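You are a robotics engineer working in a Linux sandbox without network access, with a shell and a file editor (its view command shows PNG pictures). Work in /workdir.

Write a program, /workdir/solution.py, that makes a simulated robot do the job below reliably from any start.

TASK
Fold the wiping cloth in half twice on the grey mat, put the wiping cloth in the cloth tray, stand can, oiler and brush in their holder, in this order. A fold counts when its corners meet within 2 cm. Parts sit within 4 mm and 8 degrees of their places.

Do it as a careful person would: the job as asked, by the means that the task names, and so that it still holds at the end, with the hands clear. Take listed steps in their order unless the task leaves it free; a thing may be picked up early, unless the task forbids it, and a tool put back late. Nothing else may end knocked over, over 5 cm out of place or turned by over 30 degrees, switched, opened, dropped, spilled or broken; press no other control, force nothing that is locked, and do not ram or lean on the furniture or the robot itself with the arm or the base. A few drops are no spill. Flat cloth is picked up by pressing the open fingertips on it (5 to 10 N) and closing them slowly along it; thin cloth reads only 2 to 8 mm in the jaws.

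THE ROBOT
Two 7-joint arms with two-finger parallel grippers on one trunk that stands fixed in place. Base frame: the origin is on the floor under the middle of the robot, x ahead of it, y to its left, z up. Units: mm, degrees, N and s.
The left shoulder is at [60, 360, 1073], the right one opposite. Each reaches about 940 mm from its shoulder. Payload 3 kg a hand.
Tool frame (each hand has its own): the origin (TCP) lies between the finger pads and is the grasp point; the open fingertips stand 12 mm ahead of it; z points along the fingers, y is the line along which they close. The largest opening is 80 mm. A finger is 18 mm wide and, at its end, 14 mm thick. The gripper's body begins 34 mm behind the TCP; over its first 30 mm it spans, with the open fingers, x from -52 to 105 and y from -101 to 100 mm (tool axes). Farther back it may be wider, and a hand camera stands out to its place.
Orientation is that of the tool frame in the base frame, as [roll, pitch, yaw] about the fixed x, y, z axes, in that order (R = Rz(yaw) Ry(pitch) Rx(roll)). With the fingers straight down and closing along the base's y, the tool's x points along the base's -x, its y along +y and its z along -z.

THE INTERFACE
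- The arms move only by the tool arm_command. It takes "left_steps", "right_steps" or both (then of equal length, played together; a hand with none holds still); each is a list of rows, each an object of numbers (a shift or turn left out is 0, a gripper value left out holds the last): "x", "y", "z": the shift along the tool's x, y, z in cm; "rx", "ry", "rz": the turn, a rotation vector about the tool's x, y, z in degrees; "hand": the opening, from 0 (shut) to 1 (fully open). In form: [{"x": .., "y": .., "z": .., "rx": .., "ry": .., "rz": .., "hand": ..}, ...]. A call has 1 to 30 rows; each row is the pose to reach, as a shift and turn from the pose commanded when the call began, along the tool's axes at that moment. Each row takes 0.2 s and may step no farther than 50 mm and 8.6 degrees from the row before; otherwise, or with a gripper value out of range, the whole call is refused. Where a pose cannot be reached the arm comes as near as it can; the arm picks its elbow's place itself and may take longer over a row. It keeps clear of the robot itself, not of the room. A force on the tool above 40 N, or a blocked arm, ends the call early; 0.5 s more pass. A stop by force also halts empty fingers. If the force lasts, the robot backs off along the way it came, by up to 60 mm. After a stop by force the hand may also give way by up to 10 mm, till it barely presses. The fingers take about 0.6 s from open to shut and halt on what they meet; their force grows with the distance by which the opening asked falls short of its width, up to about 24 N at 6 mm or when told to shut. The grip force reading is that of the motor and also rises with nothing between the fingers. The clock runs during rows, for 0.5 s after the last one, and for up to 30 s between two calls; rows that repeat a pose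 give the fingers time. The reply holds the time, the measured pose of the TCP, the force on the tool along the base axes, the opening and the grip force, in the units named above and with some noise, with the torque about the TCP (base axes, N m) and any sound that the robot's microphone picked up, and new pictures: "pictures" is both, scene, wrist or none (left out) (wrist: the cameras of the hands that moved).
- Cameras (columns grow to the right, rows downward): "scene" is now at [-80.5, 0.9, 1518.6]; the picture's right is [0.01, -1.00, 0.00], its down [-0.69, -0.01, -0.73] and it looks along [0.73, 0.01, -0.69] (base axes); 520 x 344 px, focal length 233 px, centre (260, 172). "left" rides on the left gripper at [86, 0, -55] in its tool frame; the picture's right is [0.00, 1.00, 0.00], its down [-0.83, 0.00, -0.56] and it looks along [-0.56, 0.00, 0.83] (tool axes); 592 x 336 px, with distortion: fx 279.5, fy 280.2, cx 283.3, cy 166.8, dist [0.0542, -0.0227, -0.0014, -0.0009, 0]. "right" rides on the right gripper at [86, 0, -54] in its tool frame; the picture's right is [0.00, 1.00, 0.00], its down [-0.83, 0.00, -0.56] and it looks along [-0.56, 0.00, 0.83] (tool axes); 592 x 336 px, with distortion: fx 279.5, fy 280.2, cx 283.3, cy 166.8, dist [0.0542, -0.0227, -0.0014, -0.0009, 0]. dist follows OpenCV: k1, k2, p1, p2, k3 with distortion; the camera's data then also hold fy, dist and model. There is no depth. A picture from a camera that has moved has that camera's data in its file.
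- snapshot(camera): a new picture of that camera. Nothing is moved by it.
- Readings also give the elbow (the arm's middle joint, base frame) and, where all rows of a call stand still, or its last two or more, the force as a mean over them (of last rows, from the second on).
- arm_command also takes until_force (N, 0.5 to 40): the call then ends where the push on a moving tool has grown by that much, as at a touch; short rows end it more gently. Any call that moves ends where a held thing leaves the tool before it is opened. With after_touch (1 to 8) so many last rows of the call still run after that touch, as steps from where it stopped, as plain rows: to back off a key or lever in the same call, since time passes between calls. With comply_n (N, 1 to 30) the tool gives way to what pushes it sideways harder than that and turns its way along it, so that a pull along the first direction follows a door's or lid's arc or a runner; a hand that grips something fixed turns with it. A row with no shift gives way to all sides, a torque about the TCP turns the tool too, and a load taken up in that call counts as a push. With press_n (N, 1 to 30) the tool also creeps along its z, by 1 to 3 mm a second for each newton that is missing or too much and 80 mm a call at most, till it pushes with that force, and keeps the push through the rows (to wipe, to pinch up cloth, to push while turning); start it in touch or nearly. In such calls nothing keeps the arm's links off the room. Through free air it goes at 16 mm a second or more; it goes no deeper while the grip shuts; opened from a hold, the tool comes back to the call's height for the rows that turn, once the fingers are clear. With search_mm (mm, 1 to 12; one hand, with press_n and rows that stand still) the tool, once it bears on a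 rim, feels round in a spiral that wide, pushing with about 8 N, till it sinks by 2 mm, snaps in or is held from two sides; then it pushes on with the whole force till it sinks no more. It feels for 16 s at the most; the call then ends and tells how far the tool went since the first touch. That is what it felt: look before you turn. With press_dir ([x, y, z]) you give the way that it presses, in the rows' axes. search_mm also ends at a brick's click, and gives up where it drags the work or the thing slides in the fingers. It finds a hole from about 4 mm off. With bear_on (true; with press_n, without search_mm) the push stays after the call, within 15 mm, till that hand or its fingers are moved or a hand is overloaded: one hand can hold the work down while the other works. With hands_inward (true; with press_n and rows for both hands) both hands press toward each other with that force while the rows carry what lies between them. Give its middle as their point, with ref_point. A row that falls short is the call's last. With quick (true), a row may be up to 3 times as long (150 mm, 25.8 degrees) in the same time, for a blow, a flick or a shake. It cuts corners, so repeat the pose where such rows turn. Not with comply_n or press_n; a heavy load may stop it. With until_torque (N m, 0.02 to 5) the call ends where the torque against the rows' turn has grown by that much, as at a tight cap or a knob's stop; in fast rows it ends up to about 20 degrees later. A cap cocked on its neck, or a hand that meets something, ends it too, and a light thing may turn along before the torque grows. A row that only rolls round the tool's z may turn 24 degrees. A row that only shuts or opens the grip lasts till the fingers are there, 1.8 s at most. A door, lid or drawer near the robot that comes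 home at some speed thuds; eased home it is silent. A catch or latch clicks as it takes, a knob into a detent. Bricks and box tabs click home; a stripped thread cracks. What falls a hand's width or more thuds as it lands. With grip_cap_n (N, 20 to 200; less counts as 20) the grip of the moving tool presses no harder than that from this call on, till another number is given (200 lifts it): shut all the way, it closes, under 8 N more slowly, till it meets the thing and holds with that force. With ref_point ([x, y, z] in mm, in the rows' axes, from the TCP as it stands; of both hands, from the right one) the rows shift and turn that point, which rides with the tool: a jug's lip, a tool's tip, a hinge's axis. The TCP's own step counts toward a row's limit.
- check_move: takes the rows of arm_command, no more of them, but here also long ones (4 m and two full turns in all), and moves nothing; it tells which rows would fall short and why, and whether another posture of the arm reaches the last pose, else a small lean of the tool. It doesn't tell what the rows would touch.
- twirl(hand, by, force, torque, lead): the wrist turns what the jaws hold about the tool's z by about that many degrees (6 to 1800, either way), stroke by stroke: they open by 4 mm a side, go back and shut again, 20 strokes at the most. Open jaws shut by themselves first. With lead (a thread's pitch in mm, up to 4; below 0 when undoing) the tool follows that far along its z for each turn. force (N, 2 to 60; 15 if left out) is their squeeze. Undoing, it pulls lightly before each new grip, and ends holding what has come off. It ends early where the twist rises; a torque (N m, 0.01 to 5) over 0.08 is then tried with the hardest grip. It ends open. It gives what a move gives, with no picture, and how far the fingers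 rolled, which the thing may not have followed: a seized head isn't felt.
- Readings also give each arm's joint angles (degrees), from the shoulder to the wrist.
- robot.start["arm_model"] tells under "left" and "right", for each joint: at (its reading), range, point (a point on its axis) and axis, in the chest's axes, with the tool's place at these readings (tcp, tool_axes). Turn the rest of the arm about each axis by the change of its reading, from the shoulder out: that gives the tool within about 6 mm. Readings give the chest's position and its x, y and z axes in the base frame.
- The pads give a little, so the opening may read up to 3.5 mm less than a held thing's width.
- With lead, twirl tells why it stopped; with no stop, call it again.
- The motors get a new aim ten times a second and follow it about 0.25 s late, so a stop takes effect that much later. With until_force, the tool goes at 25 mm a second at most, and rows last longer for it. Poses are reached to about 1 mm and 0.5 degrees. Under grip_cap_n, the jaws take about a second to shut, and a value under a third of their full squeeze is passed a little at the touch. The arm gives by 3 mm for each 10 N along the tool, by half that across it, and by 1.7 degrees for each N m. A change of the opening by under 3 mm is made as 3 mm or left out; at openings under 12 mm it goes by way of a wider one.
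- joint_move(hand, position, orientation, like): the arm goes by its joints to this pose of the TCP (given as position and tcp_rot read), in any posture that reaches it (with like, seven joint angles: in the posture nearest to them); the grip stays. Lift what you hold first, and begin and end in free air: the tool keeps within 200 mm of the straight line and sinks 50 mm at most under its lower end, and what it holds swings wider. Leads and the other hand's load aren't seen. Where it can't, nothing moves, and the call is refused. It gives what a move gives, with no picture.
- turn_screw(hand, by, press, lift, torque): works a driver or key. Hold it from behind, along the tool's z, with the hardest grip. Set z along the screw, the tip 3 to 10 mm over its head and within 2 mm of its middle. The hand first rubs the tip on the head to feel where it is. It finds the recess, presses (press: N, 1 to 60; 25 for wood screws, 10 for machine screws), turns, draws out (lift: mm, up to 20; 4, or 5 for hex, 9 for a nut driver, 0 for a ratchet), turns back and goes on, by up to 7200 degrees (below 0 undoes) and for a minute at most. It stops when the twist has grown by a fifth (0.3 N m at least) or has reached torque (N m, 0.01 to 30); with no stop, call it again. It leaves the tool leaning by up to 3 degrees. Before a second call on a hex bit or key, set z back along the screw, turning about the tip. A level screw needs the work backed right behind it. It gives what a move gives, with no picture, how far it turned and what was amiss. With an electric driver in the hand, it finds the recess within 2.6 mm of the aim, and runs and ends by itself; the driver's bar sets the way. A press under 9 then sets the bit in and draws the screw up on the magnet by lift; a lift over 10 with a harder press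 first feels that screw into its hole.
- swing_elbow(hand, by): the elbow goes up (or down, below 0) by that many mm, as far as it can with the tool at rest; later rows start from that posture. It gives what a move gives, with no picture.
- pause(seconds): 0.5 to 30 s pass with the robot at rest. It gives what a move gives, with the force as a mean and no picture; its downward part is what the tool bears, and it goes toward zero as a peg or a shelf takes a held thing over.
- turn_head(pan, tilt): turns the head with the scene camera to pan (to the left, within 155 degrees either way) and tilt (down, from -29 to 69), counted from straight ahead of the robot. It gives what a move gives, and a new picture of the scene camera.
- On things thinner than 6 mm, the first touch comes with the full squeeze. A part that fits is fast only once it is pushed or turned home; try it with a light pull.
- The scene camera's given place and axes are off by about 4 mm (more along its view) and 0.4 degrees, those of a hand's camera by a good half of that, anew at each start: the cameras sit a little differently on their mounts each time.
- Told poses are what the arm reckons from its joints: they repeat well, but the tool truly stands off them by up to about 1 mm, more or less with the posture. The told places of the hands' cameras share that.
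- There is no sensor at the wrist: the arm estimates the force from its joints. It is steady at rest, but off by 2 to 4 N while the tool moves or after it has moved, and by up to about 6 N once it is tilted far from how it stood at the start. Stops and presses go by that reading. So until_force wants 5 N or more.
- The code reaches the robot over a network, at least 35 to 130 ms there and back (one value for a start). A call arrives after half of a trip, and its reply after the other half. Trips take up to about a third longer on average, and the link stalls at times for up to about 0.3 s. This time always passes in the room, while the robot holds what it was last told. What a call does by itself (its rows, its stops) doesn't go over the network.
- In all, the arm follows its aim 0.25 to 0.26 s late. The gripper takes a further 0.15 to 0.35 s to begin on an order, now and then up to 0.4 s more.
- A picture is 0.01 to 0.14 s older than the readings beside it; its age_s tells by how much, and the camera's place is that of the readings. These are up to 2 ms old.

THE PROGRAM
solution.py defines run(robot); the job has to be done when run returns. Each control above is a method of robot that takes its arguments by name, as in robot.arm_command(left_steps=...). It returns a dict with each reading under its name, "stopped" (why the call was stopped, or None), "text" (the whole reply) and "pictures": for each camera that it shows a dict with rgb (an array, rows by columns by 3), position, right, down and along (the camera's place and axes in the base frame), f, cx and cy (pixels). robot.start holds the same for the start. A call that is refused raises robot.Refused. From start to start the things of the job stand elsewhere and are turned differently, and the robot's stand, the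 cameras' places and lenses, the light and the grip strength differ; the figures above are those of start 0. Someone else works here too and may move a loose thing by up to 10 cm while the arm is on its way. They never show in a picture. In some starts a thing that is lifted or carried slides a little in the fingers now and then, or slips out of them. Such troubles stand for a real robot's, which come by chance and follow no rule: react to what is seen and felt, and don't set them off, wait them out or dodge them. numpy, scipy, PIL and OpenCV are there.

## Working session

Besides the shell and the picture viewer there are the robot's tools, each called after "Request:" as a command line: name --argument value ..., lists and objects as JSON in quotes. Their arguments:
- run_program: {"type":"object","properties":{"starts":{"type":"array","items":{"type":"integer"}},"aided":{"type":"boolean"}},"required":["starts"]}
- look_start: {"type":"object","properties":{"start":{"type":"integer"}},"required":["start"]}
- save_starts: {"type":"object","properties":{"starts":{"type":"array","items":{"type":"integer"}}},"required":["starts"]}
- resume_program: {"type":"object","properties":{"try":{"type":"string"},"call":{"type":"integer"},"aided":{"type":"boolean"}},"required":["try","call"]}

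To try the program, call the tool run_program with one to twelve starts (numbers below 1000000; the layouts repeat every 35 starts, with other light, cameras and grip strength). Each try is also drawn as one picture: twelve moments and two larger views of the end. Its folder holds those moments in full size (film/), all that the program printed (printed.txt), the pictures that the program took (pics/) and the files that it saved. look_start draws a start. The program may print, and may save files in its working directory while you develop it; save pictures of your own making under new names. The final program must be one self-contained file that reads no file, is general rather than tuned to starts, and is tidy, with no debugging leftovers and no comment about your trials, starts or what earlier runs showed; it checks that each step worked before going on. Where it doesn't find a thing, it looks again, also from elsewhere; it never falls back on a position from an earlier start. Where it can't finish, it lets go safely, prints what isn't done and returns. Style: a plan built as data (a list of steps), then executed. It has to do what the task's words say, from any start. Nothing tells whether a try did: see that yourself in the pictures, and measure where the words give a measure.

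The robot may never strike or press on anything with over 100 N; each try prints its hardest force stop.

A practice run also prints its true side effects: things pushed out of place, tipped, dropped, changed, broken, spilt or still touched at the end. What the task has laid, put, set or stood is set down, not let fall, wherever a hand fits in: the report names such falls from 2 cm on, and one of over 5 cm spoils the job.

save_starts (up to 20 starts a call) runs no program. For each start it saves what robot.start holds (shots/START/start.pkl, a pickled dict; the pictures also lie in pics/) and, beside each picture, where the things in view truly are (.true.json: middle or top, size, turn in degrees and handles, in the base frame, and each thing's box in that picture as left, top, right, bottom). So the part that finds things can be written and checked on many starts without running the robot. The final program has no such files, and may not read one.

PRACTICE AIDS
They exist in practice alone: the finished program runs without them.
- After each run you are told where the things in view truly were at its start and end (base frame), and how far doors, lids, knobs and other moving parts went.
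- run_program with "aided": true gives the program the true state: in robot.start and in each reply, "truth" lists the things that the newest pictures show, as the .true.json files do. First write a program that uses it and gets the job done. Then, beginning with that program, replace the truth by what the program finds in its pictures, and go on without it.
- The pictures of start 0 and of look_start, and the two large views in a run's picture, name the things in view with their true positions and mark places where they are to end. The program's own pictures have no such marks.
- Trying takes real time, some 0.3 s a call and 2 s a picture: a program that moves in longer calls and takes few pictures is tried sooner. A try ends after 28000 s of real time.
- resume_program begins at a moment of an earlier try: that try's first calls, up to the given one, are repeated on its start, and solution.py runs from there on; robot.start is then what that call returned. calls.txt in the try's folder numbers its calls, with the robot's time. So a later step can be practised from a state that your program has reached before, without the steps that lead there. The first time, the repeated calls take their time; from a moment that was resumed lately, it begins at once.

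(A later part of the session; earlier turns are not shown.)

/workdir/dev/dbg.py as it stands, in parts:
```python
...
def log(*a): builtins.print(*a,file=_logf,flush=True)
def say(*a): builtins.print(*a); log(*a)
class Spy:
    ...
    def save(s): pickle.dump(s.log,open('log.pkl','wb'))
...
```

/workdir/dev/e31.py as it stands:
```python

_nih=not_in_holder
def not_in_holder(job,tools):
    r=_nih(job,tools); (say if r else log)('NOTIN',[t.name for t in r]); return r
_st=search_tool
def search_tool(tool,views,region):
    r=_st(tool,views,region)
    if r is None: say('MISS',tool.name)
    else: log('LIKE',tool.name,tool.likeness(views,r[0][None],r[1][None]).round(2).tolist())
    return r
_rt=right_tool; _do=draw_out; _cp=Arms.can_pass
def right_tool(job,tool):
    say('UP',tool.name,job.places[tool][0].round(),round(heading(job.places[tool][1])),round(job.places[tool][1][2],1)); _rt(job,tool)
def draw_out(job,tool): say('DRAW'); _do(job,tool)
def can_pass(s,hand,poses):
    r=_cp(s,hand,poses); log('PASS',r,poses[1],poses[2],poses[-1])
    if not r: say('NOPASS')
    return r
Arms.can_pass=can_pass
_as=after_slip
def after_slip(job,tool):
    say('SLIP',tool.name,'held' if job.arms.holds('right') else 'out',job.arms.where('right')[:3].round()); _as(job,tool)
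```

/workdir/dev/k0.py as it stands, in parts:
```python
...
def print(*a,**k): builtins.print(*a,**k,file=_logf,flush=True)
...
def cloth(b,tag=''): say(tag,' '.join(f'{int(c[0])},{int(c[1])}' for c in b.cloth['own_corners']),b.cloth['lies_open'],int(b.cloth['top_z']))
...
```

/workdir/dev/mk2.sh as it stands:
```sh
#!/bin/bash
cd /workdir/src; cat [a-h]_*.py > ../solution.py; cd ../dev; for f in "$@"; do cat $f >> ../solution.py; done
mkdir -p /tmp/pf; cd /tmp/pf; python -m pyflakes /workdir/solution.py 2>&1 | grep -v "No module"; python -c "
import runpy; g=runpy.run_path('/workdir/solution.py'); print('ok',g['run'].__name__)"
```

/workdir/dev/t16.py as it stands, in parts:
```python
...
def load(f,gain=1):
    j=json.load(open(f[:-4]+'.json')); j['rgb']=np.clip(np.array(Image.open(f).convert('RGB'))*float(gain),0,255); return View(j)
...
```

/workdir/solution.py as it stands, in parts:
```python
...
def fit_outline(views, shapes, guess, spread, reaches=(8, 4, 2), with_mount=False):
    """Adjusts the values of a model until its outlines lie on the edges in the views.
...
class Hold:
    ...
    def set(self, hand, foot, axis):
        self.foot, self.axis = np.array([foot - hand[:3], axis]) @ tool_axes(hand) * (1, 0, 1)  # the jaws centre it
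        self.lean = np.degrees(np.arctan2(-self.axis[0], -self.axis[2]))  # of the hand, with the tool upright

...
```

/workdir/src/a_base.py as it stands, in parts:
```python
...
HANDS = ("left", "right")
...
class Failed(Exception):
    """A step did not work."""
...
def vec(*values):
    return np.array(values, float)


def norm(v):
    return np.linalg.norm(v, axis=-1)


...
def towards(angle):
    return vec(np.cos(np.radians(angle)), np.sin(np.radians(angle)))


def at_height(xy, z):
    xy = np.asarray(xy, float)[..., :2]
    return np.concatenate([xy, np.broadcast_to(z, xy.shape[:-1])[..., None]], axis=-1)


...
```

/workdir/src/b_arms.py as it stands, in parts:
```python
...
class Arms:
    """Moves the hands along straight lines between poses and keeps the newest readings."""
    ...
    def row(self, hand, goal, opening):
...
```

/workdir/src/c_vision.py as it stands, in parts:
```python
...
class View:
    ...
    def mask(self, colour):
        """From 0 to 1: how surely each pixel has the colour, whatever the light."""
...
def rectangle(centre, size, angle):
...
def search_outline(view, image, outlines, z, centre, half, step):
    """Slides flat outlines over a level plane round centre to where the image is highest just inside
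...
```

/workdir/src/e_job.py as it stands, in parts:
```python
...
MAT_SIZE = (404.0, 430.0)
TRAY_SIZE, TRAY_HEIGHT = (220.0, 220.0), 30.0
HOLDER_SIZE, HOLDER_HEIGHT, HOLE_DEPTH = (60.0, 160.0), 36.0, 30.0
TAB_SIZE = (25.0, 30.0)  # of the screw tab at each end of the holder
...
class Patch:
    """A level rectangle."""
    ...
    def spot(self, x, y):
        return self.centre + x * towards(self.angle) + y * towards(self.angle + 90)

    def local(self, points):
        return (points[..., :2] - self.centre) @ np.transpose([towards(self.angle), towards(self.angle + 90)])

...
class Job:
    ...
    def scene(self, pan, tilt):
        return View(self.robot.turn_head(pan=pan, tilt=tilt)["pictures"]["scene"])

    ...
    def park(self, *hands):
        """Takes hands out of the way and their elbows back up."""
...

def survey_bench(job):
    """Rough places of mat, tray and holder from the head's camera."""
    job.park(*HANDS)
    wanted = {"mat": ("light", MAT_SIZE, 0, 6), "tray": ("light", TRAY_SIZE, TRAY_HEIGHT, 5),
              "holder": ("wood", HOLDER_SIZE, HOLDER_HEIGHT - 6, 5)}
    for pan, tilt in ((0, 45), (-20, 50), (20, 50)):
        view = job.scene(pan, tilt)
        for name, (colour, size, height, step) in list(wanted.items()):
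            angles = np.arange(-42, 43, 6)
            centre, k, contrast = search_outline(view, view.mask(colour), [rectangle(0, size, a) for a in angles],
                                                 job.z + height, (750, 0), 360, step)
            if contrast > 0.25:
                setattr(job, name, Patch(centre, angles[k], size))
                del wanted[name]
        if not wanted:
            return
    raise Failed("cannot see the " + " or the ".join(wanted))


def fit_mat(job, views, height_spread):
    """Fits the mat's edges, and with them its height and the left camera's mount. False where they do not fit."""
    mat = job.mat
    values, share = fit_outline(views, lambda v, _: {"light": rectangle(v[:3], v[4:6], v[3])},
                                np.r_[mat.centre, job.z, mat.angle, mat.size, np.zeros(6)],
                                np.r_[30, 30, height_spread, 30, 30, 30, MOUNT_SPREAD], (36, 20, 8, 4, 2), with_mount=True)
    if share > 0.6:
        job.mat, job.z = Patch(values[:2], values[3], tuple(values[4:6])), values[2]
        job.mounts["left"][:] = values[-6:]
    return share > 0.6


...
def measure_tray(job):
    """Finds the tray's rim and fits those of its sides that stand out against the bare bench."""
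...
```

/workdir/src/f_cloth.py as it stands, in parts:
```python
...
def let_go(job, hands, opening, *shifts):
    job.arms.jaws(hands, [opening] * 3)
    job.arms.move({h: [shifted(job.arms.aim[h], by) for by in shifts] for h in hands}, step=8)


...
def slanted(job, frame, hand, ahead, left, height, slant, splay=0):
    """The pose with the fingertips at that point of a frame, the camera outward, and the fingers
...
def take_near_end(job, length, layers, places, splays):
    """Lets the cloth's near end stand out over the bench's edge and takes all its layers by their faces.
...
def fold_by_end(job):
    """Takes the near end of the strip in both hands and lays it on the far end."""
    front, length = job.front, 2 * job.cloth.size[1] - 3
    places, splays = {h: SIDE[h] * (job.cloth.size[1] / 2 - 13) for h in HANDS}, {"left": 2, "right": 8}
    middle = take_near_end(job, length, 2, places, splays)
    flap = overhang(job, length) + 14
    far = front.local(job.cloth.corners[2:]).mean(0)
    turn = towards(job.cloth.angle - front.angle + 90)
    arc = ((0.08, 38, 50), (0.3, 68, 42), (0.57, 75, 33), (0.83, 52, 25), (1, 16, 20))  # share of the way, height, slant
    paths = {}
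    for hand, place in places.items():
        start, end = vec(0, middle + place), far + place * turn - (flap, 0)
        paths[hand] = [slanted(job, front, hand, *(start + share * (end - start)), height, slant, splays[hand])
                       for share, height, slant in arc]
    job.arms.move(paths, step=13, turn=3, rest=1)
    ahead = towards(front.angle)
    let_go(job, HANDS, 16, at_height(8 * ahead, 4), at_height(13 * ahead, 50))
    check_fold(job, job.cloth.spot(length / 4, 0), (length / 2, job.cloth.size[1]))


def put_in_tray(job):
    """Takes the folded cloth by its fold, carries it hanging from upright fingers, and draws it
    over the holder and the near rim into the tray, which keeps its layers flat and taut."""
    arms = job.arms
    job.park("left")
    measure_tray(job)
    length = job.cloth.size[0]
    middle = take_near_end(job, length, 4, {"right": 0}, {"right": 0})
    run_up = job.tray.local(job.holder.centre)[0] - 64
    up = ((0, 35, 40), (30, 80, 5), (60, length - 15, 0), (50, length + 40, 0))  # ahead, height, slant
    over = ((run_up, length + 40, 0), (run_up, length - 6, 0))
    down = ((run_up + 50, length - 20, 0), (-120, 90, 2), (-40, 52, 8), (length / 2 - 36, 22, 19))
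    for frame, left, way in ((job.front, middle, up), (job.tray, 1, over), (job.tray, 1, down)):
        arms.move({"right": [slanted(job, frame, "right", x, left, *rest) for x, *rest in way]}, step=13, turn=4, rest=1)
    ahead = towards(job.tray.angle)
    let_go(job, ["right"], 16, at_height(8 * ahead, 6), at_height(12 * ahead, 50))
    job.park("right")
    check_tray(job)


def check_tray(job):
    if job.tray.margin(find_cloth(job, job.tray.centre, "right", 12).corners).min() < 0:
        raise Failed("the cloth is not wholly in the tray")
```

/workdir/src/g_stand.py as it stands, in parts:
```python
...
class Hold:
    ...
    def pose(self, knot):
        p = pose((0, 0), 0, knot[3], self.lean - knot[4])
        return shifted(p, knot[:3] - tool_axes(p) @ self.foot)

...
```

```bash
cd /workdir; python - <<'EOF'
import glob,re,json,numpy as np
NAMES={'can':'cleaner can','oiler':'oiler','brush':'dusting brush'}
rows=[]
for d in sorted(glob.glob('runs/0[3-5]*')):
    try: p=open(d+'/printed.txt').read(); t=open(d+'/log.txt').read()
    except OSError: continue
    s=int(d.split('start')[1])
    m=re.search(r'fold (\d+) fold (\d+) put\s+(\d+)',p)
    if m: rows.append((d.split('/')[1],*map(int,m.groups())))
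    T={x['name']:x for x in json.load(open(f'shots/{s%35}/pics/000_scene.true.json'))['things']}
    for n in NAMES:
        m=re.search(r'FIND %s at \[([^\]]*)\]'%n,t)
        if m and NAMES[n] in T:
            e=np.linalg.norm(np.array(m.group(1).split(),float)[:2]-T[NAMES[n]]['centre'][:2])
            if e>3: print('moved',d,n,round(e))
a=np.array([r[1:] for r in rows]); print(len(a),a.mean(0),a.max(0))
print([r for r in rows if max(r[1:])>11])
EOF
grep -n "STEP\|CLOTH\|OVER\|HOVER" runs/056_start79/log.txt | head -40; grep -A22 "STEP fold the cloth in half again" runs/056_start79/log.txt | cut -c1-260
```

```text
moved runs/047_start74 oiler 73
moved runs/049_start74 oiler 79
95 [ 4.6         7.46315789 11.66315789] [ 7 15 59]
[('031_start12', 5, 8, 57), ('031_start2', 4, 6, 32), ('031_start4', 6, 8, 59), ('036_start10', 6, 8, 15), ('036_start11', 4, 5, 13), ('036_start12', 4, 9, 17), ('036_start2', 4, 5, 19), ('036_start23', 4, 6, 13), ('036_start24', 3, 7, 12), ('036_start25', 5, 6, 15), ('036_start27', 5, 7, 33), ('036_start28', 7, 8, 15), ('036_start29', 5, 8, 15), ('036_start4', 3, 5, 17), ('036_start9', 5, 9, 16), ('039_start15', 4, 7, 12), ('039_start32', 4, 7, 12), ('040_start36', 7, 12, 9), ('040_start37', 4, 10, 12), ('040_start43', 4, 12, 9), ('042_start53', 4, 6, 12), ('044_start65', 5, 12, 5), ('044_start67', 4, 9, 12), ('055_start75', 4, 10, 12), ('056_start79', 5, 15, 7)]
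1:STEP survey the bench
5:STEP measure the mat
26:STEP measure the holder
45:STEP feel the bench's front edge
53:STEP square the cloth to the mat
58:CLOTH [605.  326.6 635.4  34.7 927.2  81.8 901.  342.7] [295.6 277.9] 6.0 TRUE [604 327 741 633  33 741 926  79 741 899 343 741]
68:CLOTH [559.1 307.6 569.4  13.  863.5  31.8 852.7 319. ] [294.2 291.1] 2.5 TRUE [557 308 741 567  12 741 860  28 741 850 320 741]
69:STEP fold the cloth in half
76:HOVER [559.1 309.6 567.8  10.6 860.6  30.7 851.7 320.6] 0.96 moved [ 0.1  2.1 -1.6 -2.4 -2.9 -1.1 -1.   1.5] TRUE [557 308 741 567  12 741 860  28 741 850 320 741]
95:CLOTH [596.9 307.6 598.9  10.4 747.4  14.2 744.9 306. ] [148.3 294.5] 0.4 TRUE [595 308 743 597   8 743 602   9 741 598 308 741]
96:STEP turn the cloth for the second fold
106:CLOTH [536.9 154.7 533.6   6.1 831.6   3.3 832.5 151.6] [296.8 148.5] -0.7 TRUE [531   5 740 830   3 743 830   8 741 531   8 738]
107:STEP fold the cloth in half again
108:OVER 12.3 293.9 [531   5 740 830   3 743 830   8 741 531   8 738]
118:CLOTH [532.4 153.3 530.7   4.7 826.4   2.4 828.4 151. ] [295.9 148.6] -0.5 TRUE [528   4 735 825   1 743 824   6 741 528   6 732]
119:OVER 17.0 293.9 [528   4 735 825   1 743 824   6 741 528   6 732]
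127:HOVER [525.  153.3 525.6   3.8 820.    3.7 826.7 150.7] 0.67 moved [-7.4  0.  -5.1 -0.9 -6.4  1.4 -1.7 -0.3] TRUE [528   4 735 825   1 743 824   6 741 528   6 732]
132:OVER 17.0 293.9 [529   6 761 823   1 743 822   6 741 530   9 760]
142:CLOTH [689.5 152.1 686.    1.1 835.2   1.8 835.5 149.1] [147.6 149.2] -0.6 TRUE [833   1 743 820   0 743 819   5 741 828   3 746]
143:STEP put the cloth in the tray
150:OVER -137.3 147.6 [833   1 743 820   0 743 819   5 741 828   3 746]
161:CLOTH [526.7 153.7 524.3   4.5 675.6   4.9 673.5 153.7] [149.1 149. ] 0.0 TRUE [673   5 743 660   3 743 660   9 741 667   6 746]
162:OVER 23.5 147.6 [673   5 743 660   3 743 660   9 741 667   6 746]
168:HOVER [523.2 153.3 521.6   4.5 675.    4.9 672.8 153.1] 0.91 moved [-3.5 -0.4 -2.7  0.  -0.6 -0.  -0.6 -0.5] TRUE [673   5 743 660   3 743 660   9 741 667   6 746]
184:CLOTH [ 750.7  -61.   748.4 -204.1  900.5 -205.6  899.6  -58.4] [150.5 145.2] -0.0 TRUE [ 749 -204  747  752 -206  749  754 -205  751  756 -203  745]
185:STEP stand the can in the holder
256:STEP stand the oiler in the holder
451:STEP stand the brush in the holder
509:STEP check the result
514:CLOTH [ 750.7  -60.9  748.4 -204.1  900.2 -205.9  899.3  -58.6] [150.2 145.2] -0.1 TRUE [ 749 -204  747  752 -206  749  754 -205  751  756 -203  745]
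STEP fold the cloth in half again
OVER 12.3 293.9 [531   5 740 830   3 743 830   8 741 531   8 738]
[70] slide_cloth>travel t=164.3  | l [654.9  79.4 768.5  -0.5   0.    0.1] F[0.8, -0.1, 1.2] e=168 o=79.6 g=0.0 
[71] press>lift t=166.0  | l [655.4  79.3 754.8  -0.4  -0.   -0. ] F[0.5, 1.2, 1.6] e=159 o=79.6 g=0.1 stopped in row 5 (left hand): the force on the tool changed by as much as was asked; the commanded pose now lies on the row's line, as far along as the tool 
[72] slide_cloth>press>jaws t=167.3  | l [655.3  79.2 754.4  -0.5   0.1  -0.1] F[-0.2, 1.2, 4.2] e=159 o=79.4 g=0.1 
[73] take_near_end>slide_cloth t=168.1  | l [649.5  78.7 754.7   0.2  -0.1   0.1] F[3.1, 0.2, 3.6] e=162 o=79.6 g=0.0 
[74] slide_cloth>lift t=169.1  | l [648.6  79.1 797.1   0.1  -0.1   0.2] F[0.5, 2.2, 0.5] e=188 o=79.6 g=0.1 
[75] look>travel t=172.3  | l [ 655.5   82.8 1157.7   -0.   -14.8   -0.1] F[1.4, -0.1, -0.2] e=227 o=79.6 g=0.0 
[76] g>find_cloth>look>picture t=None left 
      ['taken']
   fit [532.4, 153.27, 530.68, 4.67, 826.4, 2.38, 828.38, 151.02] 1.0
CLOTH [532.4 153.3 530.7   4.7 826.4   2.4 828.4 151. ] [295.9 148.6] -0.5 TRUE [528   4 735 825   1 743 824   6 741 528   6 732]
OVER 17.0 293.9 [528   4 735 825   1 743 824   6 741 528   6 732]
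[77] take_near_end>g>shut_on_overhang>swing t=176.4  
[78] take_near_end>g>shut_on_overhang>swing t=179.7  
[79] g>shut_on_overhang>cloth_unmoved>picture t=None left 
      ['taken']
[80] g>shut_on_overhang>cloth_unmoved>picture t=None right 
      ['taken']
   fit [524.99, 153.29, 525.61, 3.81, 819.96, 3.73, 826.66, 150.69] 0.67
HOVER [525.  153.3 525.6   3.8 820.    3.7 826.7 150.7] 0.67 moved [-7.4  0.  -5.1 -0.9 -6.4  1.4 -1.7 -0.3] TRUE [528   4 735 825   1 743 824   6 741 528   6 732]
[81] g>shut_on_overhang t=183.0  | l [501.  140.7 745.4 -91.4   1.4  52.2] F[-0.2, 2.5, 0.6] e=189 o=55.6 g=0.0 | r [501.2  16.5 745.5  96.3   4.8 -52.2] F[-0.1, 1.3, -0.4] e=181 o=56.4 g=0.1 
[82] g>shut_on_overhang t=186.4  | l [554.1 140.9 767.4 -91.4   1.3  52.1] F[-0.4, 2.3, -0.9] e=193 o=55.6 g=0.1 | r [554.6  15.7 767.5  96.3   4.8 -52.1] F[-0.4, 1.2, -0.1] e=181 o=56.4 g=0.1 
```

```bash
cd /workdir; python - <<'EOF'
import glob,re,json,numpy as np
rows=[]
for d in sorted(glob.glob('runs/039*')+glob.glob('runs/0[4-5]*')):
    try: t=open(d+'/log.txt').read()
    except OSError: continue
    m=re.search(r'STEP fold the cloth in half again(.*?)STEP put',t,re.S)
    if not m: continue
    c=np.array(re.findall(r'CLOTH.*TRUE \[([^\]]*)\]',m.group(1))[-1].split(),float).reshape(4,3)
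    ov=re.findall(r'OVER (\S+) (\S+) \[([^\]]*)\]',m.group(1))[-1]
    sl=len(re.findall(r'SLIP|left the tool',open(d+'/printed.txt').read()))
    e=np.array(re.findall(r'CLOTH.*TRUE \[([^\]]*)\]',t)[-1].split(),float).reshape(4,3)
    rows.append((c[0,0]-c[1,0],c[3,0]-c[2,0],c[0,1]-c[1,1],c[3,1]-c[2,1],float(ov[0]),float(ov[2].split()[0]),sl,e[0,0]-e[1,0],e[3,0]-e[2,0],d.split('/')[1]))
rows.sort()
for r in rows: print(*r)
EOF
```

```text
-8.0 -7.0 0.0 0.0 15.6 533.0 0 9.0 10.0 040_start37
-6.0 -6.0 -3.0 -2.0 17.2 532.0 0 7.0 8.0 039_start27
-6.0 -6.0 2.0 2.0 17.3 533.0 0 5.0 7.0 039_start12
-6.0 -5.0 -1.0 -2.0 17.6 533.0 0 6.0 8.0 044_start66
-5.0 -5.0 -1.0 -1.0 15.6 532.0 0 7.0 9.0 056_start91
-5.0 -5.0 1.0 -1.0 14.9 533.0 0 8.0 10.0 039_start15
-5.0 -3.0 -2.0 -2.0 15.5 533.0 0 8.0 10.0 040_start44
-4.0 -4.0 0.0 -1.0 16.2 533.0 0 6.0 8.0 056_start85
-4.0 -2.0 0.0 0.0 15.8 532.0 0 7.0 8.0 042_start44
-4.0 -2.0 2.0 3.0 15.6 534.0 0 7.0 8.0 042_start62
-3.0 -2.0 -1.0 -1.0 15.2 533.0 0 8.0 10.0 042_start53
-3.0 -2.0 0.0 0.0 15.1 533.0 0 7.0 9.0 039_start4
-3.0 -2.0 0.0 1.0 15.4 533.0 1 8.0 9.0 055_start83
-3.0 -2.0 2.0 2.0 15.4 535.0 0 7.0 8.0 039_start32
-3.0 -2.0 3.0 4.0 16.2 534.0 0 6.0 8.0 044_start67
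-2.0 -3.0 2.0 0.0 17.5 532.0 0 6.0 9.0 040_start46
-2.0 -2.0 1.0 1.0 15.9 533.0 0 7.0 9.0 042_start60
-2.0 -1.0 -3.0 -3.0 17.7 529.0 0 5.0 9.0 055_start82
-2.0 -1.0 0.0 0.0 14.6 534.0 0 8.0 9.0 039_start30
-2.0 0.0 -1.0 0.0 17.5 531.0 0 5.0 7.0 056_start89
-2.0 1.0 1.0 2.0 16.8 532.0 0 4.0 6.0 055_start81
-1.0 -3.0 -1.0 -3.0 16.9 532.0 1 4.0 7.0 056_start78
-1.0 -1.0 -1.0 -1.0 17.8 530.0 0 3.0 7.0 040_start41
-1.0 -1.0 0.0 -1.0 17.4 532.0 0 5.0 8.0 042_start54
-1.0 -1.0 2.0 1.0 14.8 534.0 0 4.0 7.0 039_start13
-1.0 -1.0 2.0 2.0 15.4 534.0 0 5.0 8.0 040_start42
-1.0 0.0 -1.0 -1.0 18.9 531.0 0 4.0 7.0 039_start2
-1.0 0.0 0.0 1.0 14.8 534.0 0 5.0 8.0 044_start69
-1.0 0.0 0.0 1.0 17.0 534.0 0 7.0 9.0 042_start61
-1.0 0.0 2.0 2.0 17.8 531.0 0 5.0 7.0 039_start31
0.0 -1.0 1.0 -1.0 18.9 530.0 0 6.0 8.0 044_start68
0.0 0.0 2.0 0.0 15.0 534.0 0 6.0 7.0 056_start92
1.0 1.0 2.0 1.0 14.5 534.0 0 5.0 7.0 056_start88
1.0 1.0 2.0 1.0 15.1 534.0 0 4.0 7.0 042_start58
1.0 2.0 -2.0 -1.0 16.4 533.0 1 2.0 8.0 055_start86
1.0 2.0 2.0 1.0 14.1 534.0 0 3.0 7.0 040_start39
2.0 -2.0 2.0 -2.0 20.7 532.0 0 2.0 6.0 044_start63
2.0 1.0 2.0 0.0 16.5 532.0 1 2.0 8.0 056_start75
2.0 1.0 2.0 1.0 15.8 533.0 0 3.0 6.0 044_start70
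2.0 2.0 -2.0 -2.0 16.6 531.0 0 3.0 7.0 039_start0
2.0 2.0 2.0 1.0 15.8 533.0 0 3.0 7.0 044_start64
2.0 3.0 0.0 1.0 18.6 529.0 0 3.0 7.0 055_start77
2.0 3.0 1.0 1.0 16.7 532.0 2 2.0 7.0 055_start78
3.0 2.0 0.0 -2.0 15.3 531.0 0 2.0 7.0 056_start90
3.0 3.0 2.0 2.0 14.2 535.0 0 3.0 6.0 044_start71
3.0 3.0 2.0 2.0 15.9 533.0 0 2.0 5.0 039_start34
3.0 4.0 0.0 0.0 15.8 533.0 0 3.0 8.0 056_start93
3.0 4.0 3.0 3.0 16.7 532.0 0 3.0 6.0 056_start87
4.0 2.0 1.0 -3.0 16.1 530.0 0 0.0 9.0 055_start76
4.0 4.0 -4.0 -5.0 16.6 529.0 2 2.0 8.0 055_start75
4.0 4.0 -2.0 -2.0 17.7 530.0 0 2.0 7.0 055_start80
4.0 5.0 -2.0 -2.0 14.7 533.0 0 2.0 7.0 040_start40
4.0 5.0 -1.0 -2.0 16.2 531.0 0 2.0 7.0 040_start38
4.0 6.0 2.0 3.0 15.7 532.0 0 2.0 6.0 055_start84
5.0 5.0 -1.0 -1.0 16.9 530.0 0 1.0 7.0 056_start94
5.0 5.0 2.0 1.0 15.0 533.0 0 1.0 7.0 042_start57
5.0 6.0 -1.0 -1.0 16.8 530.0 0 1.0 6.0 039_start33
5.0 6.0 -1.0 0.0 16.1 530.0 0 2.0 6.0 044_start72
5.0 7.0 0.0 0.0 16.1 531.0 0 2.0 6.0 042_start59
5.0 8.0 1.0 5.0 17.0 532.0 0 1.0 5.0 042_start63
5.0 8.0 3.0 2.0 17.5 530.0 0 -2.0 2.0 044_start74
6.0 8.0 2.0 4.0 14.9 532.0 0 1.0 6.0 044_start73
7.0 8.0 3.0 4.0 14.4 535.0 0 1.0 4.0 040_start35
8.0 6.0 0.0 -1.0 16.5 530.0 1 0.0 4.0 055_start79
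8.0 7.0 -3.0 -3.0 16.5 528.0 0 1.0 5.0 040_start43
8.0 9.0 2.0 2.0 16.7 531.0 0 0.0 1.0 042_start56
8.0 10.0 2.0 5.0 14.6 533.0 0 -2.0 0.0 040_start36
9.0 9.0 1.0 0.0 15.0 531.0 0 0.0 3.0 042_start55
9.0 9.0 1.0 1.0 14.1 533.0 0 0.0 1.0 040_start45
10.0 11.0 2.0 2.0 14.9 533.0 0 -1.0 0.0 044_start65
13.0 9.0 1.0 -2.0 17.0 529.0 2 -3.0 2.0 056_start79
```

```bash
cd /workdir/dev; cat > e35.py <<'EOF'

UPTO=9
_mv=Arms.move
def move(s,paths,*a,**k):
    r=_mv(s,paths,*a,**k)
    if k.get('turn')==4 and k.get('step')==13: s.robot.snapshot(camera='right'); s.robot.snapshot(camera='scene')
    return r
Arms.move=move
EOF
./mk2.sh dbg.py e31.py e35.py
```

```text
ok run
```

Request:
run_program --starts '[95,96]' --aided true

```text
start 95: the program ran to its end; ended at 278 s after 116 calls; force stops 0; side effects: none; picture: runs/057_start95/film.png
truly, at the start (base frame, mm): wiping cloth middle [765.0, 195.0, 742.0], its own corners [[604.0, 327.0, 741.0], [633.0, 33.0, 741.0], [926.0, 79.0, 741.0], [899.0, 343.0, 741.0]], 95% lying open; grey mat top [760.0, 200.0, 740.0], turned -90.0 degrees; cloth tray top [818.0, -135.0, 744.0], turned -90.0 degrees; cleaner can middle [649.0, -321.0, 802.0], turned -75.0 degrees; oiler middle [806.0, -349.0, 792.0], turned -91.0 degrees; dusting brush middle [709.0, -280.0, 799.0], turned -75.0 degrees; cloth tray middle [818.0, -135.0, 755.0], turned -90.0 degrees
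truly, at the end (base frame, mm): wiping cloth middle [817.0, -132.0, 748.0], its own corners [[739.0, -196.0, 747.0], [737.0, -197.0, 749.0], [739.0, -195.0, 750.0], [747.0, -197.0, 745.0]], 26% lying open; grey mat top [760.0, 200.0, 740.0], turned -90.0 degrees; cloth tray top [818.0, -135.0, 744.0], turned -90.0 degrees; cleaner can middle [649.0, -321.0, 802.0], turned -75.0 degrees; oiler middle [806.0, -349.0, 792.0], turned -91.0 degrees; dusting brush middle [709.0, -280.0, 799.0], turned -75.0 degrees
fold 5 fold 7 put  11 [549.5 -13.6]

start 96: the program ran to its end; ended at 285 s after 116 calls; force stops 0; side effects: none; picture: runs/057_start96/film.png
truly, at the start (base frame, mm): wiping cloth middle [765.0, 195.0, 742.0], its own corners [[604.0, 327.0, 741.0], [633.0, 33.0, 741.0], [926.0, 79.0, 741.0], [899.0, 343.0, 741.0]], 95% lying open; grey mat top [760.0, 200.0, 740.0], turned -90.0 degrees; cloth tray top [818.0, -135.0, 744.0], turned -90.0 degrees; cleaner can middle [658.0, -334.0, 802.0], turned -63.0 degrees; oiler middle [721.0, -289.0, 792.0], turned -100.0 degrees; dusting brush middle [821.0, -274.0, 799.0], turned -78.0 degrees
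truly, at the end (base frame, mm): wiping cloth middle [820.0, -137.0, 748.0], its own corners [[752.0, -205.0, 747.0], [745.0, -208.0, 749.0], [745.0, -206.0, 750.0], [754.0, -203.0, 745.0]], 25% lying open; grey mat top [760.0, 200.0, 740.0], turned -90.0 degrees; cloth tray top [818.0, -135.0, 744.0], turned -90.0 degrees; cleaner can middle [658.0, -334.0, 802.0], turned -63.0 degrees; oiler middle [721.0, -289.0, 792.0], turned -100.0 degrees; dusting brush middle [821.0, -274.0, 799.0], turned -78.0 degrees
fold 4 fold 8 put  11 [551.5 -16.7]
```

```bash
cd /workdir; python - <<'EOF'
import pickle,re,numpy as np
from PIL import Image
t=open('runs/057_start95/log.txt').read()
L=dict(pickle.load(open('runs/057_start95/log.pkl','rb')))
ns=[(int(a),b) for a,b in re.findall(r'\[(\d+)\] put_in_tray t=None (\w+)',t)]
print(ns)
rows=[]
for i in range(0,4,2):
    a=L[ns[i][0]]['pictures']['right']['rgb']; b=L[ns[i+1][0]]['pictures']['scene']['rgb']
    rows.append(np.hstack([a,b[:336]]))
Image.fromarray(np.vstack(rows)).save('/tmp/v2.png')
EOF
```

```text
[(102, 'right'), (103, 'scene'), (105, 'right'), (106, 'scene'), (108, 'right'), (109, 'scene')]
```

View /tmp/v2.png

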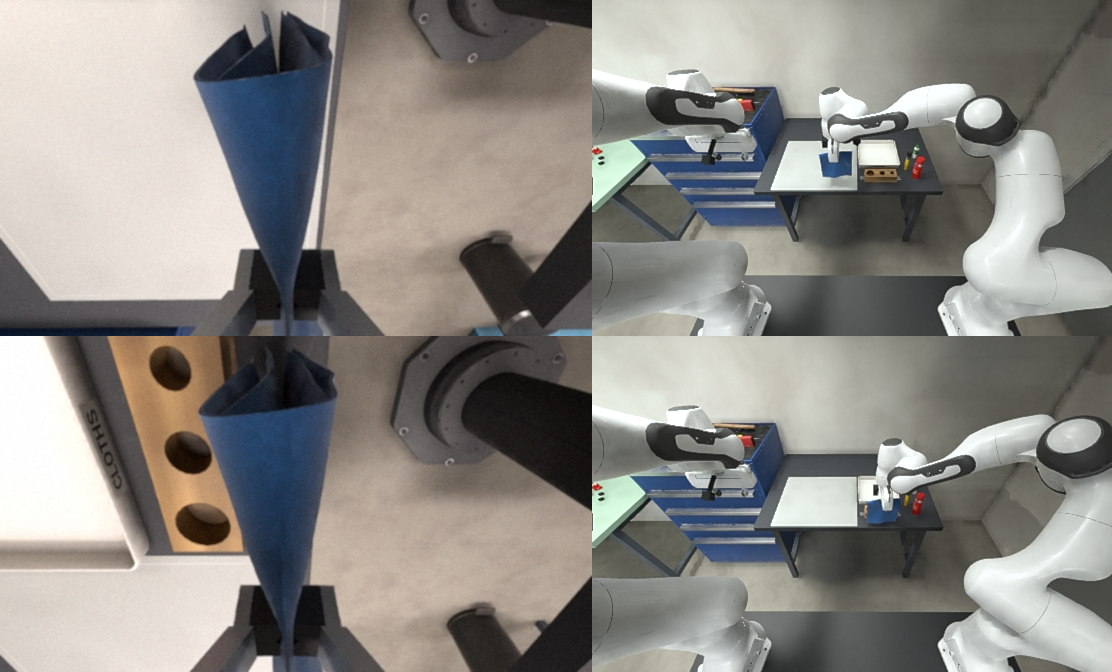

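```bash
cd /workdir; python - <<'EOF'
p='src/e_job.py'; s=open(p).read()
old=s[s.index("def survey_bench(job):"):s.index("def fit_mat(")]
new='''LOOKS = {"mat": ("light", MAT_SIZE, 0, 6), "tray": ("light", TRAY_SIZE, TRAY_HEIGHT, 5),
         "holder": ("wood", HOLDER_SIZE, HOLDER_HEIGHT - 6, 5)}  # colour, size, height of the outline, search step


def rough_place(job, view, name, least_contrast):
    """Where a view from the head shows mat, tray or holder, or None."""
    colour, size, height, step = LOOKS[name]
    angles = np.arange(-42, 43, 6)
    centre, k, contrast = search_outline(view, view.mask(colour), [rectangle(0, size, a) for a in angles],
                                         job.z + height, (750, 0), 360, step)
    return Patch(centre, angles[k], size) if contrast > least_contrast else None


def survey_bench(job):
    job.park(*HANDS)
    missing = list(LOOKS)
    for pan, tilt in ((0, 45), (-20, 50), (20, 50)):
        view = job.scene(pan, tilt)
        for name in missing:
            setattr(job, name, rough_place(job, view, name, 0.3))
        missing = [name for name in missing if getattr(job, name) is None]
        if not missing:
            return
    raise Failed("cannot see the " + " or the ".join(missing))


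'''
s=s.replace(old,new); open(p,'w').write(s)
p='src/f_cloth.py'; s=open(p).read()
old=s[s.index("def put_in_tray(job):"):s.index("def check_tray(")]
new='''def follow_tray(job, before):
    """Shifts the tray's place by as much as the head's camera sees it moved from its rough place before."""
    now = rough_place(job, job.scene(0, 45), "tray", 0.6)
    if before and now and norm(now.centre - before.centre) > 18:
        job.tray = Patch(job.tray.centre + now.centre - before.centre, job.tray.angle + now.angle - before.angle, TRAY_SIZE)


def put_in_tray(job):
    """Takes the folded cloth by its fold, carries it hanging from upright fingers, and draws it
    over the holder and the near rim into the tray, which keeps its layers flat and taut."""
    def carry(frame, left, *way):
        """way: (ahead, height, slant) for the fingertips."""
        poses = [slanted(job, frame, "right", ahead, left, height, slant) for ahead, height, slant in way]
        job.arms.move({"right": poses}, step=13, turn=4, rest=1)

    job.park(*HANDS)
    seen = rough_place(job, job.scene(0, 45), "tray", 0.6)
    measure_tray(job)
    length = job.cloth.size[0]
    middle = take_near_end(job, length, 4, {"right": 0}, {"right": 0})
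    carry(job.front, middle, (0, 35, 40), (30, 80, 5), (60, length - 15, 0), (50, length + 40, 0))
    follow_tray(job, seen)
    run_up = job.tray.local(job.holder.centre)[0] - 64
    carry(job.tray, 1, (run_up, length + 40, 0), (run_up, length - 6, 0))
    carry(job.tray, 1, (run_up + 50, length - 20, 0), (-120, 90, 2), (-40, 52, 8), (length / 2 - 36, 22, 19))
    ahead = towards(job.tray.angle)
    let_go(job, ["right"], 16, at_height(8 * ahead, 6), at_height(12 * ahead, 50))
    job.park("right")
    check_tray(job)


'''
s=s.replace(old,new); open(p,'w').write(s)
EOF
cd dev; cat > e35.py <<'EOF'

UPTO=9
_ft=follow_tray
def follow_tray(job,before):
    d=vec(70,-40); job.tray=Patch(job.tray.centre+d,job.tray.angle,TRAY_SIZE); before=Patch(before.centre+d,before.angle,TRAY_SIZE)
    _ft(job,before); say('TRAY',job.tray.centre,round(job.tray.angle,1))
EOF
./mk2.sh dbg.py e31.py e35.py
```

```text
ok run
```

Request:
run_program --starts '[85,60,97,98]' --aided true

```text
start 85: the program ran to its end; ended at 279 s after 112 calls; force stops 0; side effects: none; picture: runs/058_start85/film.png
truly, at the start (base frame, mm): wiping cloth middle [765.0, 195.0, 742.0], its own corners [[604.0, 327.0, 741.0], [633.0, 33.0, 741.0], [926.0, 79.0, 741.0], [899.0, 343.0, 741.0]], 95% lying open; grey mat top [760.0, 200.0, 740.0], turned -90.0 degrees; cloth tray top [818.0, -135.0, 744.0], turned -90.0 degrees; cleaner can middle [666.0, -292.0, 802.0], turned -66.0 degrees; oiler middle [717.0, -353.0, 792.0], turned -80.0 degrees; dusting brush middle [766.0, -354.0, 799.0], turned -57.0 degrees; cloth tray middle [818.0, -135.0, 755.0], turned -90.0 degrees
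truly, at the end (base frame, mm): wiping cloth middle [818.0, -135.0, 748.0], its own corners [[748.0, -202.0, 747.0], [741.0, -206.0, 749.0], [742.0, -203.0, 750.0], [751.0, -202.0, 745.0]], 26% lying open; grey mat top [760.0, 200.0, 740.0], turned -90.0 degrees; cloth tray top [818.0, -135.0, 744.0], turned -90.0 degrees; cleaner can middle [666.0, -292.0, 802.0], turned -66.0 degrees; oiler middle [717.0, -353.0, 792.0], turned -80.0 degrees; dusting brush middle [766.0, -354.0, 799.0], turned -57.0 degrees
TRAY [ 817.  -136.4] -0.3
fold 4 fold 7 put  11 [548.8 -13.2]

start 60: the program ran to its end; ended at 288 s after 112 calls; force stops 0; side effects: none; picture: runs/058_start60/film.png
truly, at the start (base frame, mm): wiping cloth middle [765.0, 195.0, 742.0], its own corners [[604.0, 327.0, 741.0], [633.0, 33.0, 741.0], [926.0, 79.0, 741.0], [899.0, 343.0, 741.0]], 95% lying open; grey mat top [760.0, 200.0, 740.0], turned -90.0 degrees; cloth tray top [818.0, -135.0, 744.0], turned -90.0 degrees; cleaner can middle [649.0, -321.0, 802.0], turned -75.0 degrees; oiler middle [806.0, -349.0, 792.0], turned -91.0 degrees; dusting brush middle [709.0, -280.0, 799.0], turned -75.0 degrees
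truly, at the end (base frame, mm): wiping cloth middle [818.0, -135.0, 748.0], its own corners [[744.0, -200.0, 747.0], [741.0, -205.0, 749.0], [742.0, -202.0, 750.0], [748.0, -200.0, 745.0]], 26% lying open; grey mat top [760.0, 200.0, 740.0], turned -90.0 degrees; cloth tray top [818.0, -135.0, 744.0], turned -90.0 degrees; cleaner can middle [649.0, -321.0, 802.0], turned -75.0 degrees; oiler middle [806.0, -349.0, 792.0], turned -91.0 degrees; dusting brush middle [709.0, -280.0, 799.0], turned -75.0 degrees
TRAY [ 816.3 -134.4] -0.1
fold 4 fold 6 put  9 [550.5 -13.4]

start 97: the program ran to its end; ended at 288 s after 112 calls; force stops 0; side effects: none; picture: runs/058_start97/film.png
truly, at the start (base frame, mm): wiping cloth middle [765.0, 195.0, 742.0], its own corners [[604.0, 327.0, 741.0], [633.0, 33.0, 741.0], [926.0, 79.0, 741.0], [899.0, 343.0, 741.0]], 95% lying open; grey mat top [760.0, 200.0, 740.0], turned -90.0 degrees; cloth tray top [818.0, -135.0, 744.0], turned -90.0 degrees; cleaner can middle [652.0, -277.0, 802.0], turned -82.0 degrees; oiler middle [634.0, -351.0, 792.0], turned -61.0 degrees; dusting brush middle [723.0, -295.0, 799.0], turned -118.0 degrees
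truly, at the end (base frame, mm): wiping cloth middle [816.0, -135.0, 748.0], its own corners [[743.0, -200.0, 747.0], [739.0, -203.0, 748.0], [740.0, -201.0, 750.0], [748.0, -200.0, 745.0]], 26% lying open; grey mat top [760.0, 200.0, 740.0], turned -90.0 degrees; cloth tray top [818.0, -135.0, 744.0], turned -90.0 degrees; cleaner can middle [652.0, -277.0, 802.0], turned -82.0 degrees; oiler middle [634.0, -351.0, 792.0], turned -61.0 degrees; dusting brush middle [723.0, -295.0, 799.0], turned -118.0 degrees
TRAY [ 816.8 -135.8] 0.0
fold 4 fold 6 put  10 [549.4 -14.2]

start 98: the program ran to its end; ended at 278 s after 112 calls; force stops 0; side effects: none; picture: runs/058_start98/film.png
truly, at the start (base frame, mm): wiping cloth middle [765.0, 195.0, 742.0], its own corners [[604.0, 327.0, 741.0], [633.0, 33.0, 741.0], [926.0, 79.0, 741.0], [899.0, 343.0, 741.0]], 95% lying open; grey mat top [760.0, 200.0, 740.0], turned -90.0 degrees; cloth tray top [818.0, -135.0, 744.0], turned -90.0 degrees; cleaner can middle [776.0, -356.0, 802.0], turned -97.0 degrees; oiler middle [676.0, -283.0, 792.0], turned -90.0 degrees; dusting brush middle [723.0, -322.0, 799.0], turned -71.0 degrees; cloth tray middle [818.0, -135.0, 755.0], turned -90.0 degrees
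truly, at the end (base frame, mm): wiping cloth middle [818.0, -135.0, 748.0], its own corners [[741.0, -198.0, 747.0], [740.0, -202.0, 749.0], [742.0, -200.0, 750.0], [748.0, -198.0, 745.0]], 26% lying open; grey mat top [760.0, 200.0, 740.0], turned -90.0 degrees; cloth tray top [818.0, -135.0, 744.0], turned -90.0 degrees; cleaner can middle [776.0, -356.0, 802.0], turned -97.0 degrees; oiler middle [676.0, -283.0, 792.0], turned -90.0 degrees; dusting brush middle [723.0, -322.0, 799.0], turned -71.0 degrees
TRAY [ 816.9 -135.9] -0.0
fold 4 fold 7 put  10 [552.3 -16. ]
```

```bash
cd /workdir/dev; ./mk2.sh; cd ..; wc -l solution.py; awk 'length>120{print FILENAME":"FNR": "length": "$0}' src/*.py; python - <<'EOF'
import ast,re
src=open('/workdir/solution.py').read(); t=ast.parse(src)
names=set()
for n in ast.walk(t):
    if isinstance(n,(ast.FunctionDef,ast.ClassDef)): names.add(n.name)
for n in t.body:
    if isinstance(n,ast.Assign):
        for x in ast.walk(n.targets[0]):
            if isinstance(x,ast.Name): names.add(x.id)
print([n for n in names if len(re.findall(r'\b%s\b'%n,src))<2])
EOF
python -m pycodestyle --max-line-length=120 solution.py 2>&1 | head -20
```

```text
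ok run
1461 solution.py
src/b_arms.py:54: 123:         rows = [self.row(hand, goals[i][0], None) for i in np.linspace(0, len(goals) - 1, min(len(goals), 30)).astype(int)]
src/b_arms.py:110: 122:                 reply = self.robot.joint_move(hand=hand, position=goal[:3].tolist(), orientation=turn, like=list(posture))
src/d_tools.py:106: 121:         postures = np.array([np.r_[towards(a) * towards(e)[0], towards(e)[1]] for e in rises for a in range(0, 360, 12)])
src/e_job.py:134: 123:                                 np.r_[30, 30, height_spread, 30, 30, 30, MOUNT_SPREAD], (36, 20, 8, 4, 2), with_mount=True)
src/e_job.py:200: 124:             values, _ = fit_outline([view], lambda v, _: {"light": rectangle(at_height(v, rim), TRAY_SIZE, v[2])[:, clear]},
src/f_cloth.py:7: 121: WRIST_OVER = {"left": (-45, 9, 70, 145, -145, 31, 65), "right": (17, 35, 25, 124, -130, 40, 62)}  # joint angles for that
src/f_cloth.py:90: 123:         path = [pose(front.spot(ahead, left) + hold * towards(front.angle + turn), arms.aim["left"][2], front.angle + turn)
src/f_cloth.py:223: 121:     arc = ((0.08, 38, 50), (0.3, 68, 42), (0.57, 75, 33), (0.83, 52, 25), (1, 16, 20))  # share of the way, height, slant
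src/f_cloth.py:239: 124:         job.tray = Patch(job.tray.centre + now.centre - before.centre, job.tray.angle + now.angle - before.angle, TRAY_SIZE)
src/g_stand.py:178: 121:     gates = [job.holder.spot(0, beyond - TAB_SIZE[1] - 8), *(job.holder.spot(x, beyond - 16) for x in (beside, -beside))]
src/h_plan.py:27: 126:     ("turn the cloth for the second fold", slide_cloth, 0, [(151, 175, 15), (162, 165, 75), (162, 135, 90), (129, LANE, 90)]),
[]
python3.13: No module named pycodestyle
```

```bash
cd /workdir; python - <<'EOF'
def sub(p,a,b):
    s=open('src/'+p).read(); assert s.count(a)==1,(p,a); open('src/'+p,'w').write(s.replace(a,b))
sub('b_arms.py','''        rows = [self.row(hand, goals[i][0], None) for i in np.linspace(0, len(goals) - 1, min(len(goals), 30)).astype(int)]
''','''        picked = np.linspace(0, len(goals) - 1, min(len(goals), 30)).astype(int)
        rows = [self.row(hand, goals[i][0], None) for i in picked]
''')
sub('b_arms.py','''orientation=turn, like=list(posture))''','''orientation=turn,
                                              like=list(posture))''')
sub('d_tools.py','''        postures = np.array([np.r_[towards(a) * towards(e)[0], towards(e)[1]] for e in rises for a in range(0, 360, 12)])
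''','''        postures = np.array([np.r_[towards(angle) * towards(rise)[0], towards(rise)[1]]
                             for rise in rises for angle in range(0, 360, 12)])
''')
sub('e_job.py','''MOUNT_SPREAD], (36, 20, 8, 4, 2), with_mount=True)''','''MOUNT_SPREAD],
                                (36, 20, 8, 4, 2), with_mount=True)''')
sub('e_job.py','''            values, _ = fit_outline([view], lambda v, _: {"light": rectangle(at_height(v, rim), TRAY_SIZE, v[2])[:, clear]},
                                    np.r_[centre, angles[k]], vec(30, 30, 10), (26, 8, 3))
''','''            values, _ = fit_outline(
                [view], lambda v, _: {"light": rectangle(at_height(v, rim), TRAY_SIZE, v[2])[:, clear]},
                np.r_[centre, angles[k]], vec(30, 30, 10), (26, 8, 3))
''')
sub('f_cloth.py','''WRIST_OVER = {"left": (-45, 9, 70, 145, -145, 31, 65), "right": (17, 35, 25, 124, -130, 40, 62)}  # joint angles for that
''','''WRIST_OVER = {"left": (-45, 9, 70, 145, -145, 31, 65),  # joint angles for that
              "right": (17, 35, 25, 124, -130, 40, 62)}
''')
sub('f_cloth.py','''        path = [pose(front.spot(ahead, left) + hold * towards(front.angle + turn), arms.aim["left"][2], front.angle + turn)
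                for ahead, left, turn in way]
''','''        path = [pose(front.spot(ahead, left) + hold * towards(front.angle + turn), arms.aim["left"][2],
                     front.angle + turn) for ahead, left, turn in way]
''')
sub('f_cloth.py','''    arc = ((0.08, 38, 50), (0.3, 68, 42), (0.57, 75, 33), (0.83, 52, 25), (1, 16, 20))  # share of the way, height, slant
''','''    bow = ((0.08, 38, 50), (0.3, 68, 42), (0.57, 75, 33), (0.83, 52, 25), (1, 16, 20))
''')
sub('f_cloth.py','for share, height, slant in arc]','for share, height, slant in bow]')
sub('f_cloth.py','''        job.tray = Patch(job.tray.centre + now.centre - before.centre, job.tray.angle + now.angle - before.angle, TRAY_SIZE)
''','''        job.tray.centre = job.tray.centre + now.centre - before.centre
        job.tray.angle += now.angle - before.angle
''')
sub('g_stand.py','''    gates = [job.holder.spot(0, beyond - TAB_SIZE[1] - 8), *(job.holder.spot(x, beyond - 16) for x in (beside, -beside))]
''','''    gates = [job.holder.spot(ahead, beyond - gap) for ahead, gap in ((0, TAB_SIZE[1] + 8), (beside, 16), (-beside, 16))]
''')
sub('h_plan.py','''slide_cloth, 0, [(151''','''slide_cloth, 0,
     [(151''')
EOF
cd dev; ./mk2.sh; cd ..; awk 'length>120{print FNR": "length}' solution.py; grep -n -i "start\b\|trial\|debug\|truth\|open(" solution.py; cp -r src dev/src_bak_059; md5sum solution.py
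```

```text
ok run
98:        self.readings = dict(robot.start)
102:        chest = vec(*robot.start["chest position"])
103:        self.shoulder = {h: chest + robot.start["arm_model"][h]["point"][0] for h in HANDS}
277:def line(start, end, outward, count):
278:    points = np.linspace(start, end, count)
279:    return np.stack(np.broadcast_arrays(points, unit(end - start), outward))
971:        start, end = vec(0, middle + place), far + place * turn - (flap, 0)
972:        paths[hand] = [slanted(job, front, hand, *(start + share * (end - start)), height, slant, splays[hand])
1187:def choose_route(job, hold, start, yaw):
1206:            out = aside * towards(heading(gate - start[:2]) + 90)
1207:            vias = [pose(start[:2] + share * (gate - start[:2]) + out, z, yaw + turn) for share in (0.2, 0.7)]
1209:                yield [pose(start, z, yaw), *vias, pose(gate, z, (yaw + turn + end_yaw) / 2),
1213:        rated = [(rate(route), route) for route in routes(max(job.z + height, start[2] + 10))]
1293:def free_way(job, hold, start, end, rise, points):
1299:        knots = between([raised(start, rise), raised(end, rise + 4)], 15)
1301:            return [hold.pose(knot) for knot in (start, raised(start, rise), *knots, end)]
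1308:    grips = [(hold, start) for hold, start in low_grips(job, tool, *place)
1310:    for rise, (hold, start), turn, spot in itertools.product(rises, grips[:6], (0, 35, -35, 70, -70), spots):
1311:        way = free_way(job, hold, start, knot_at(spot, start[3] + turn), rise, points)
1319:    grips = [(hold, start) for hold, start in low_grips(job, tool, *place) if abs(abs(hold.lean) - 90) < 45]
1325:        for hold, start in grips[:16]:
1326:            tipped = 90 * np.sign(start[4])
1328:            way = free_way(job, hold, start, end, rise, points)
f5423c80e817d561c8b0f3beaa172503  solution.py
```

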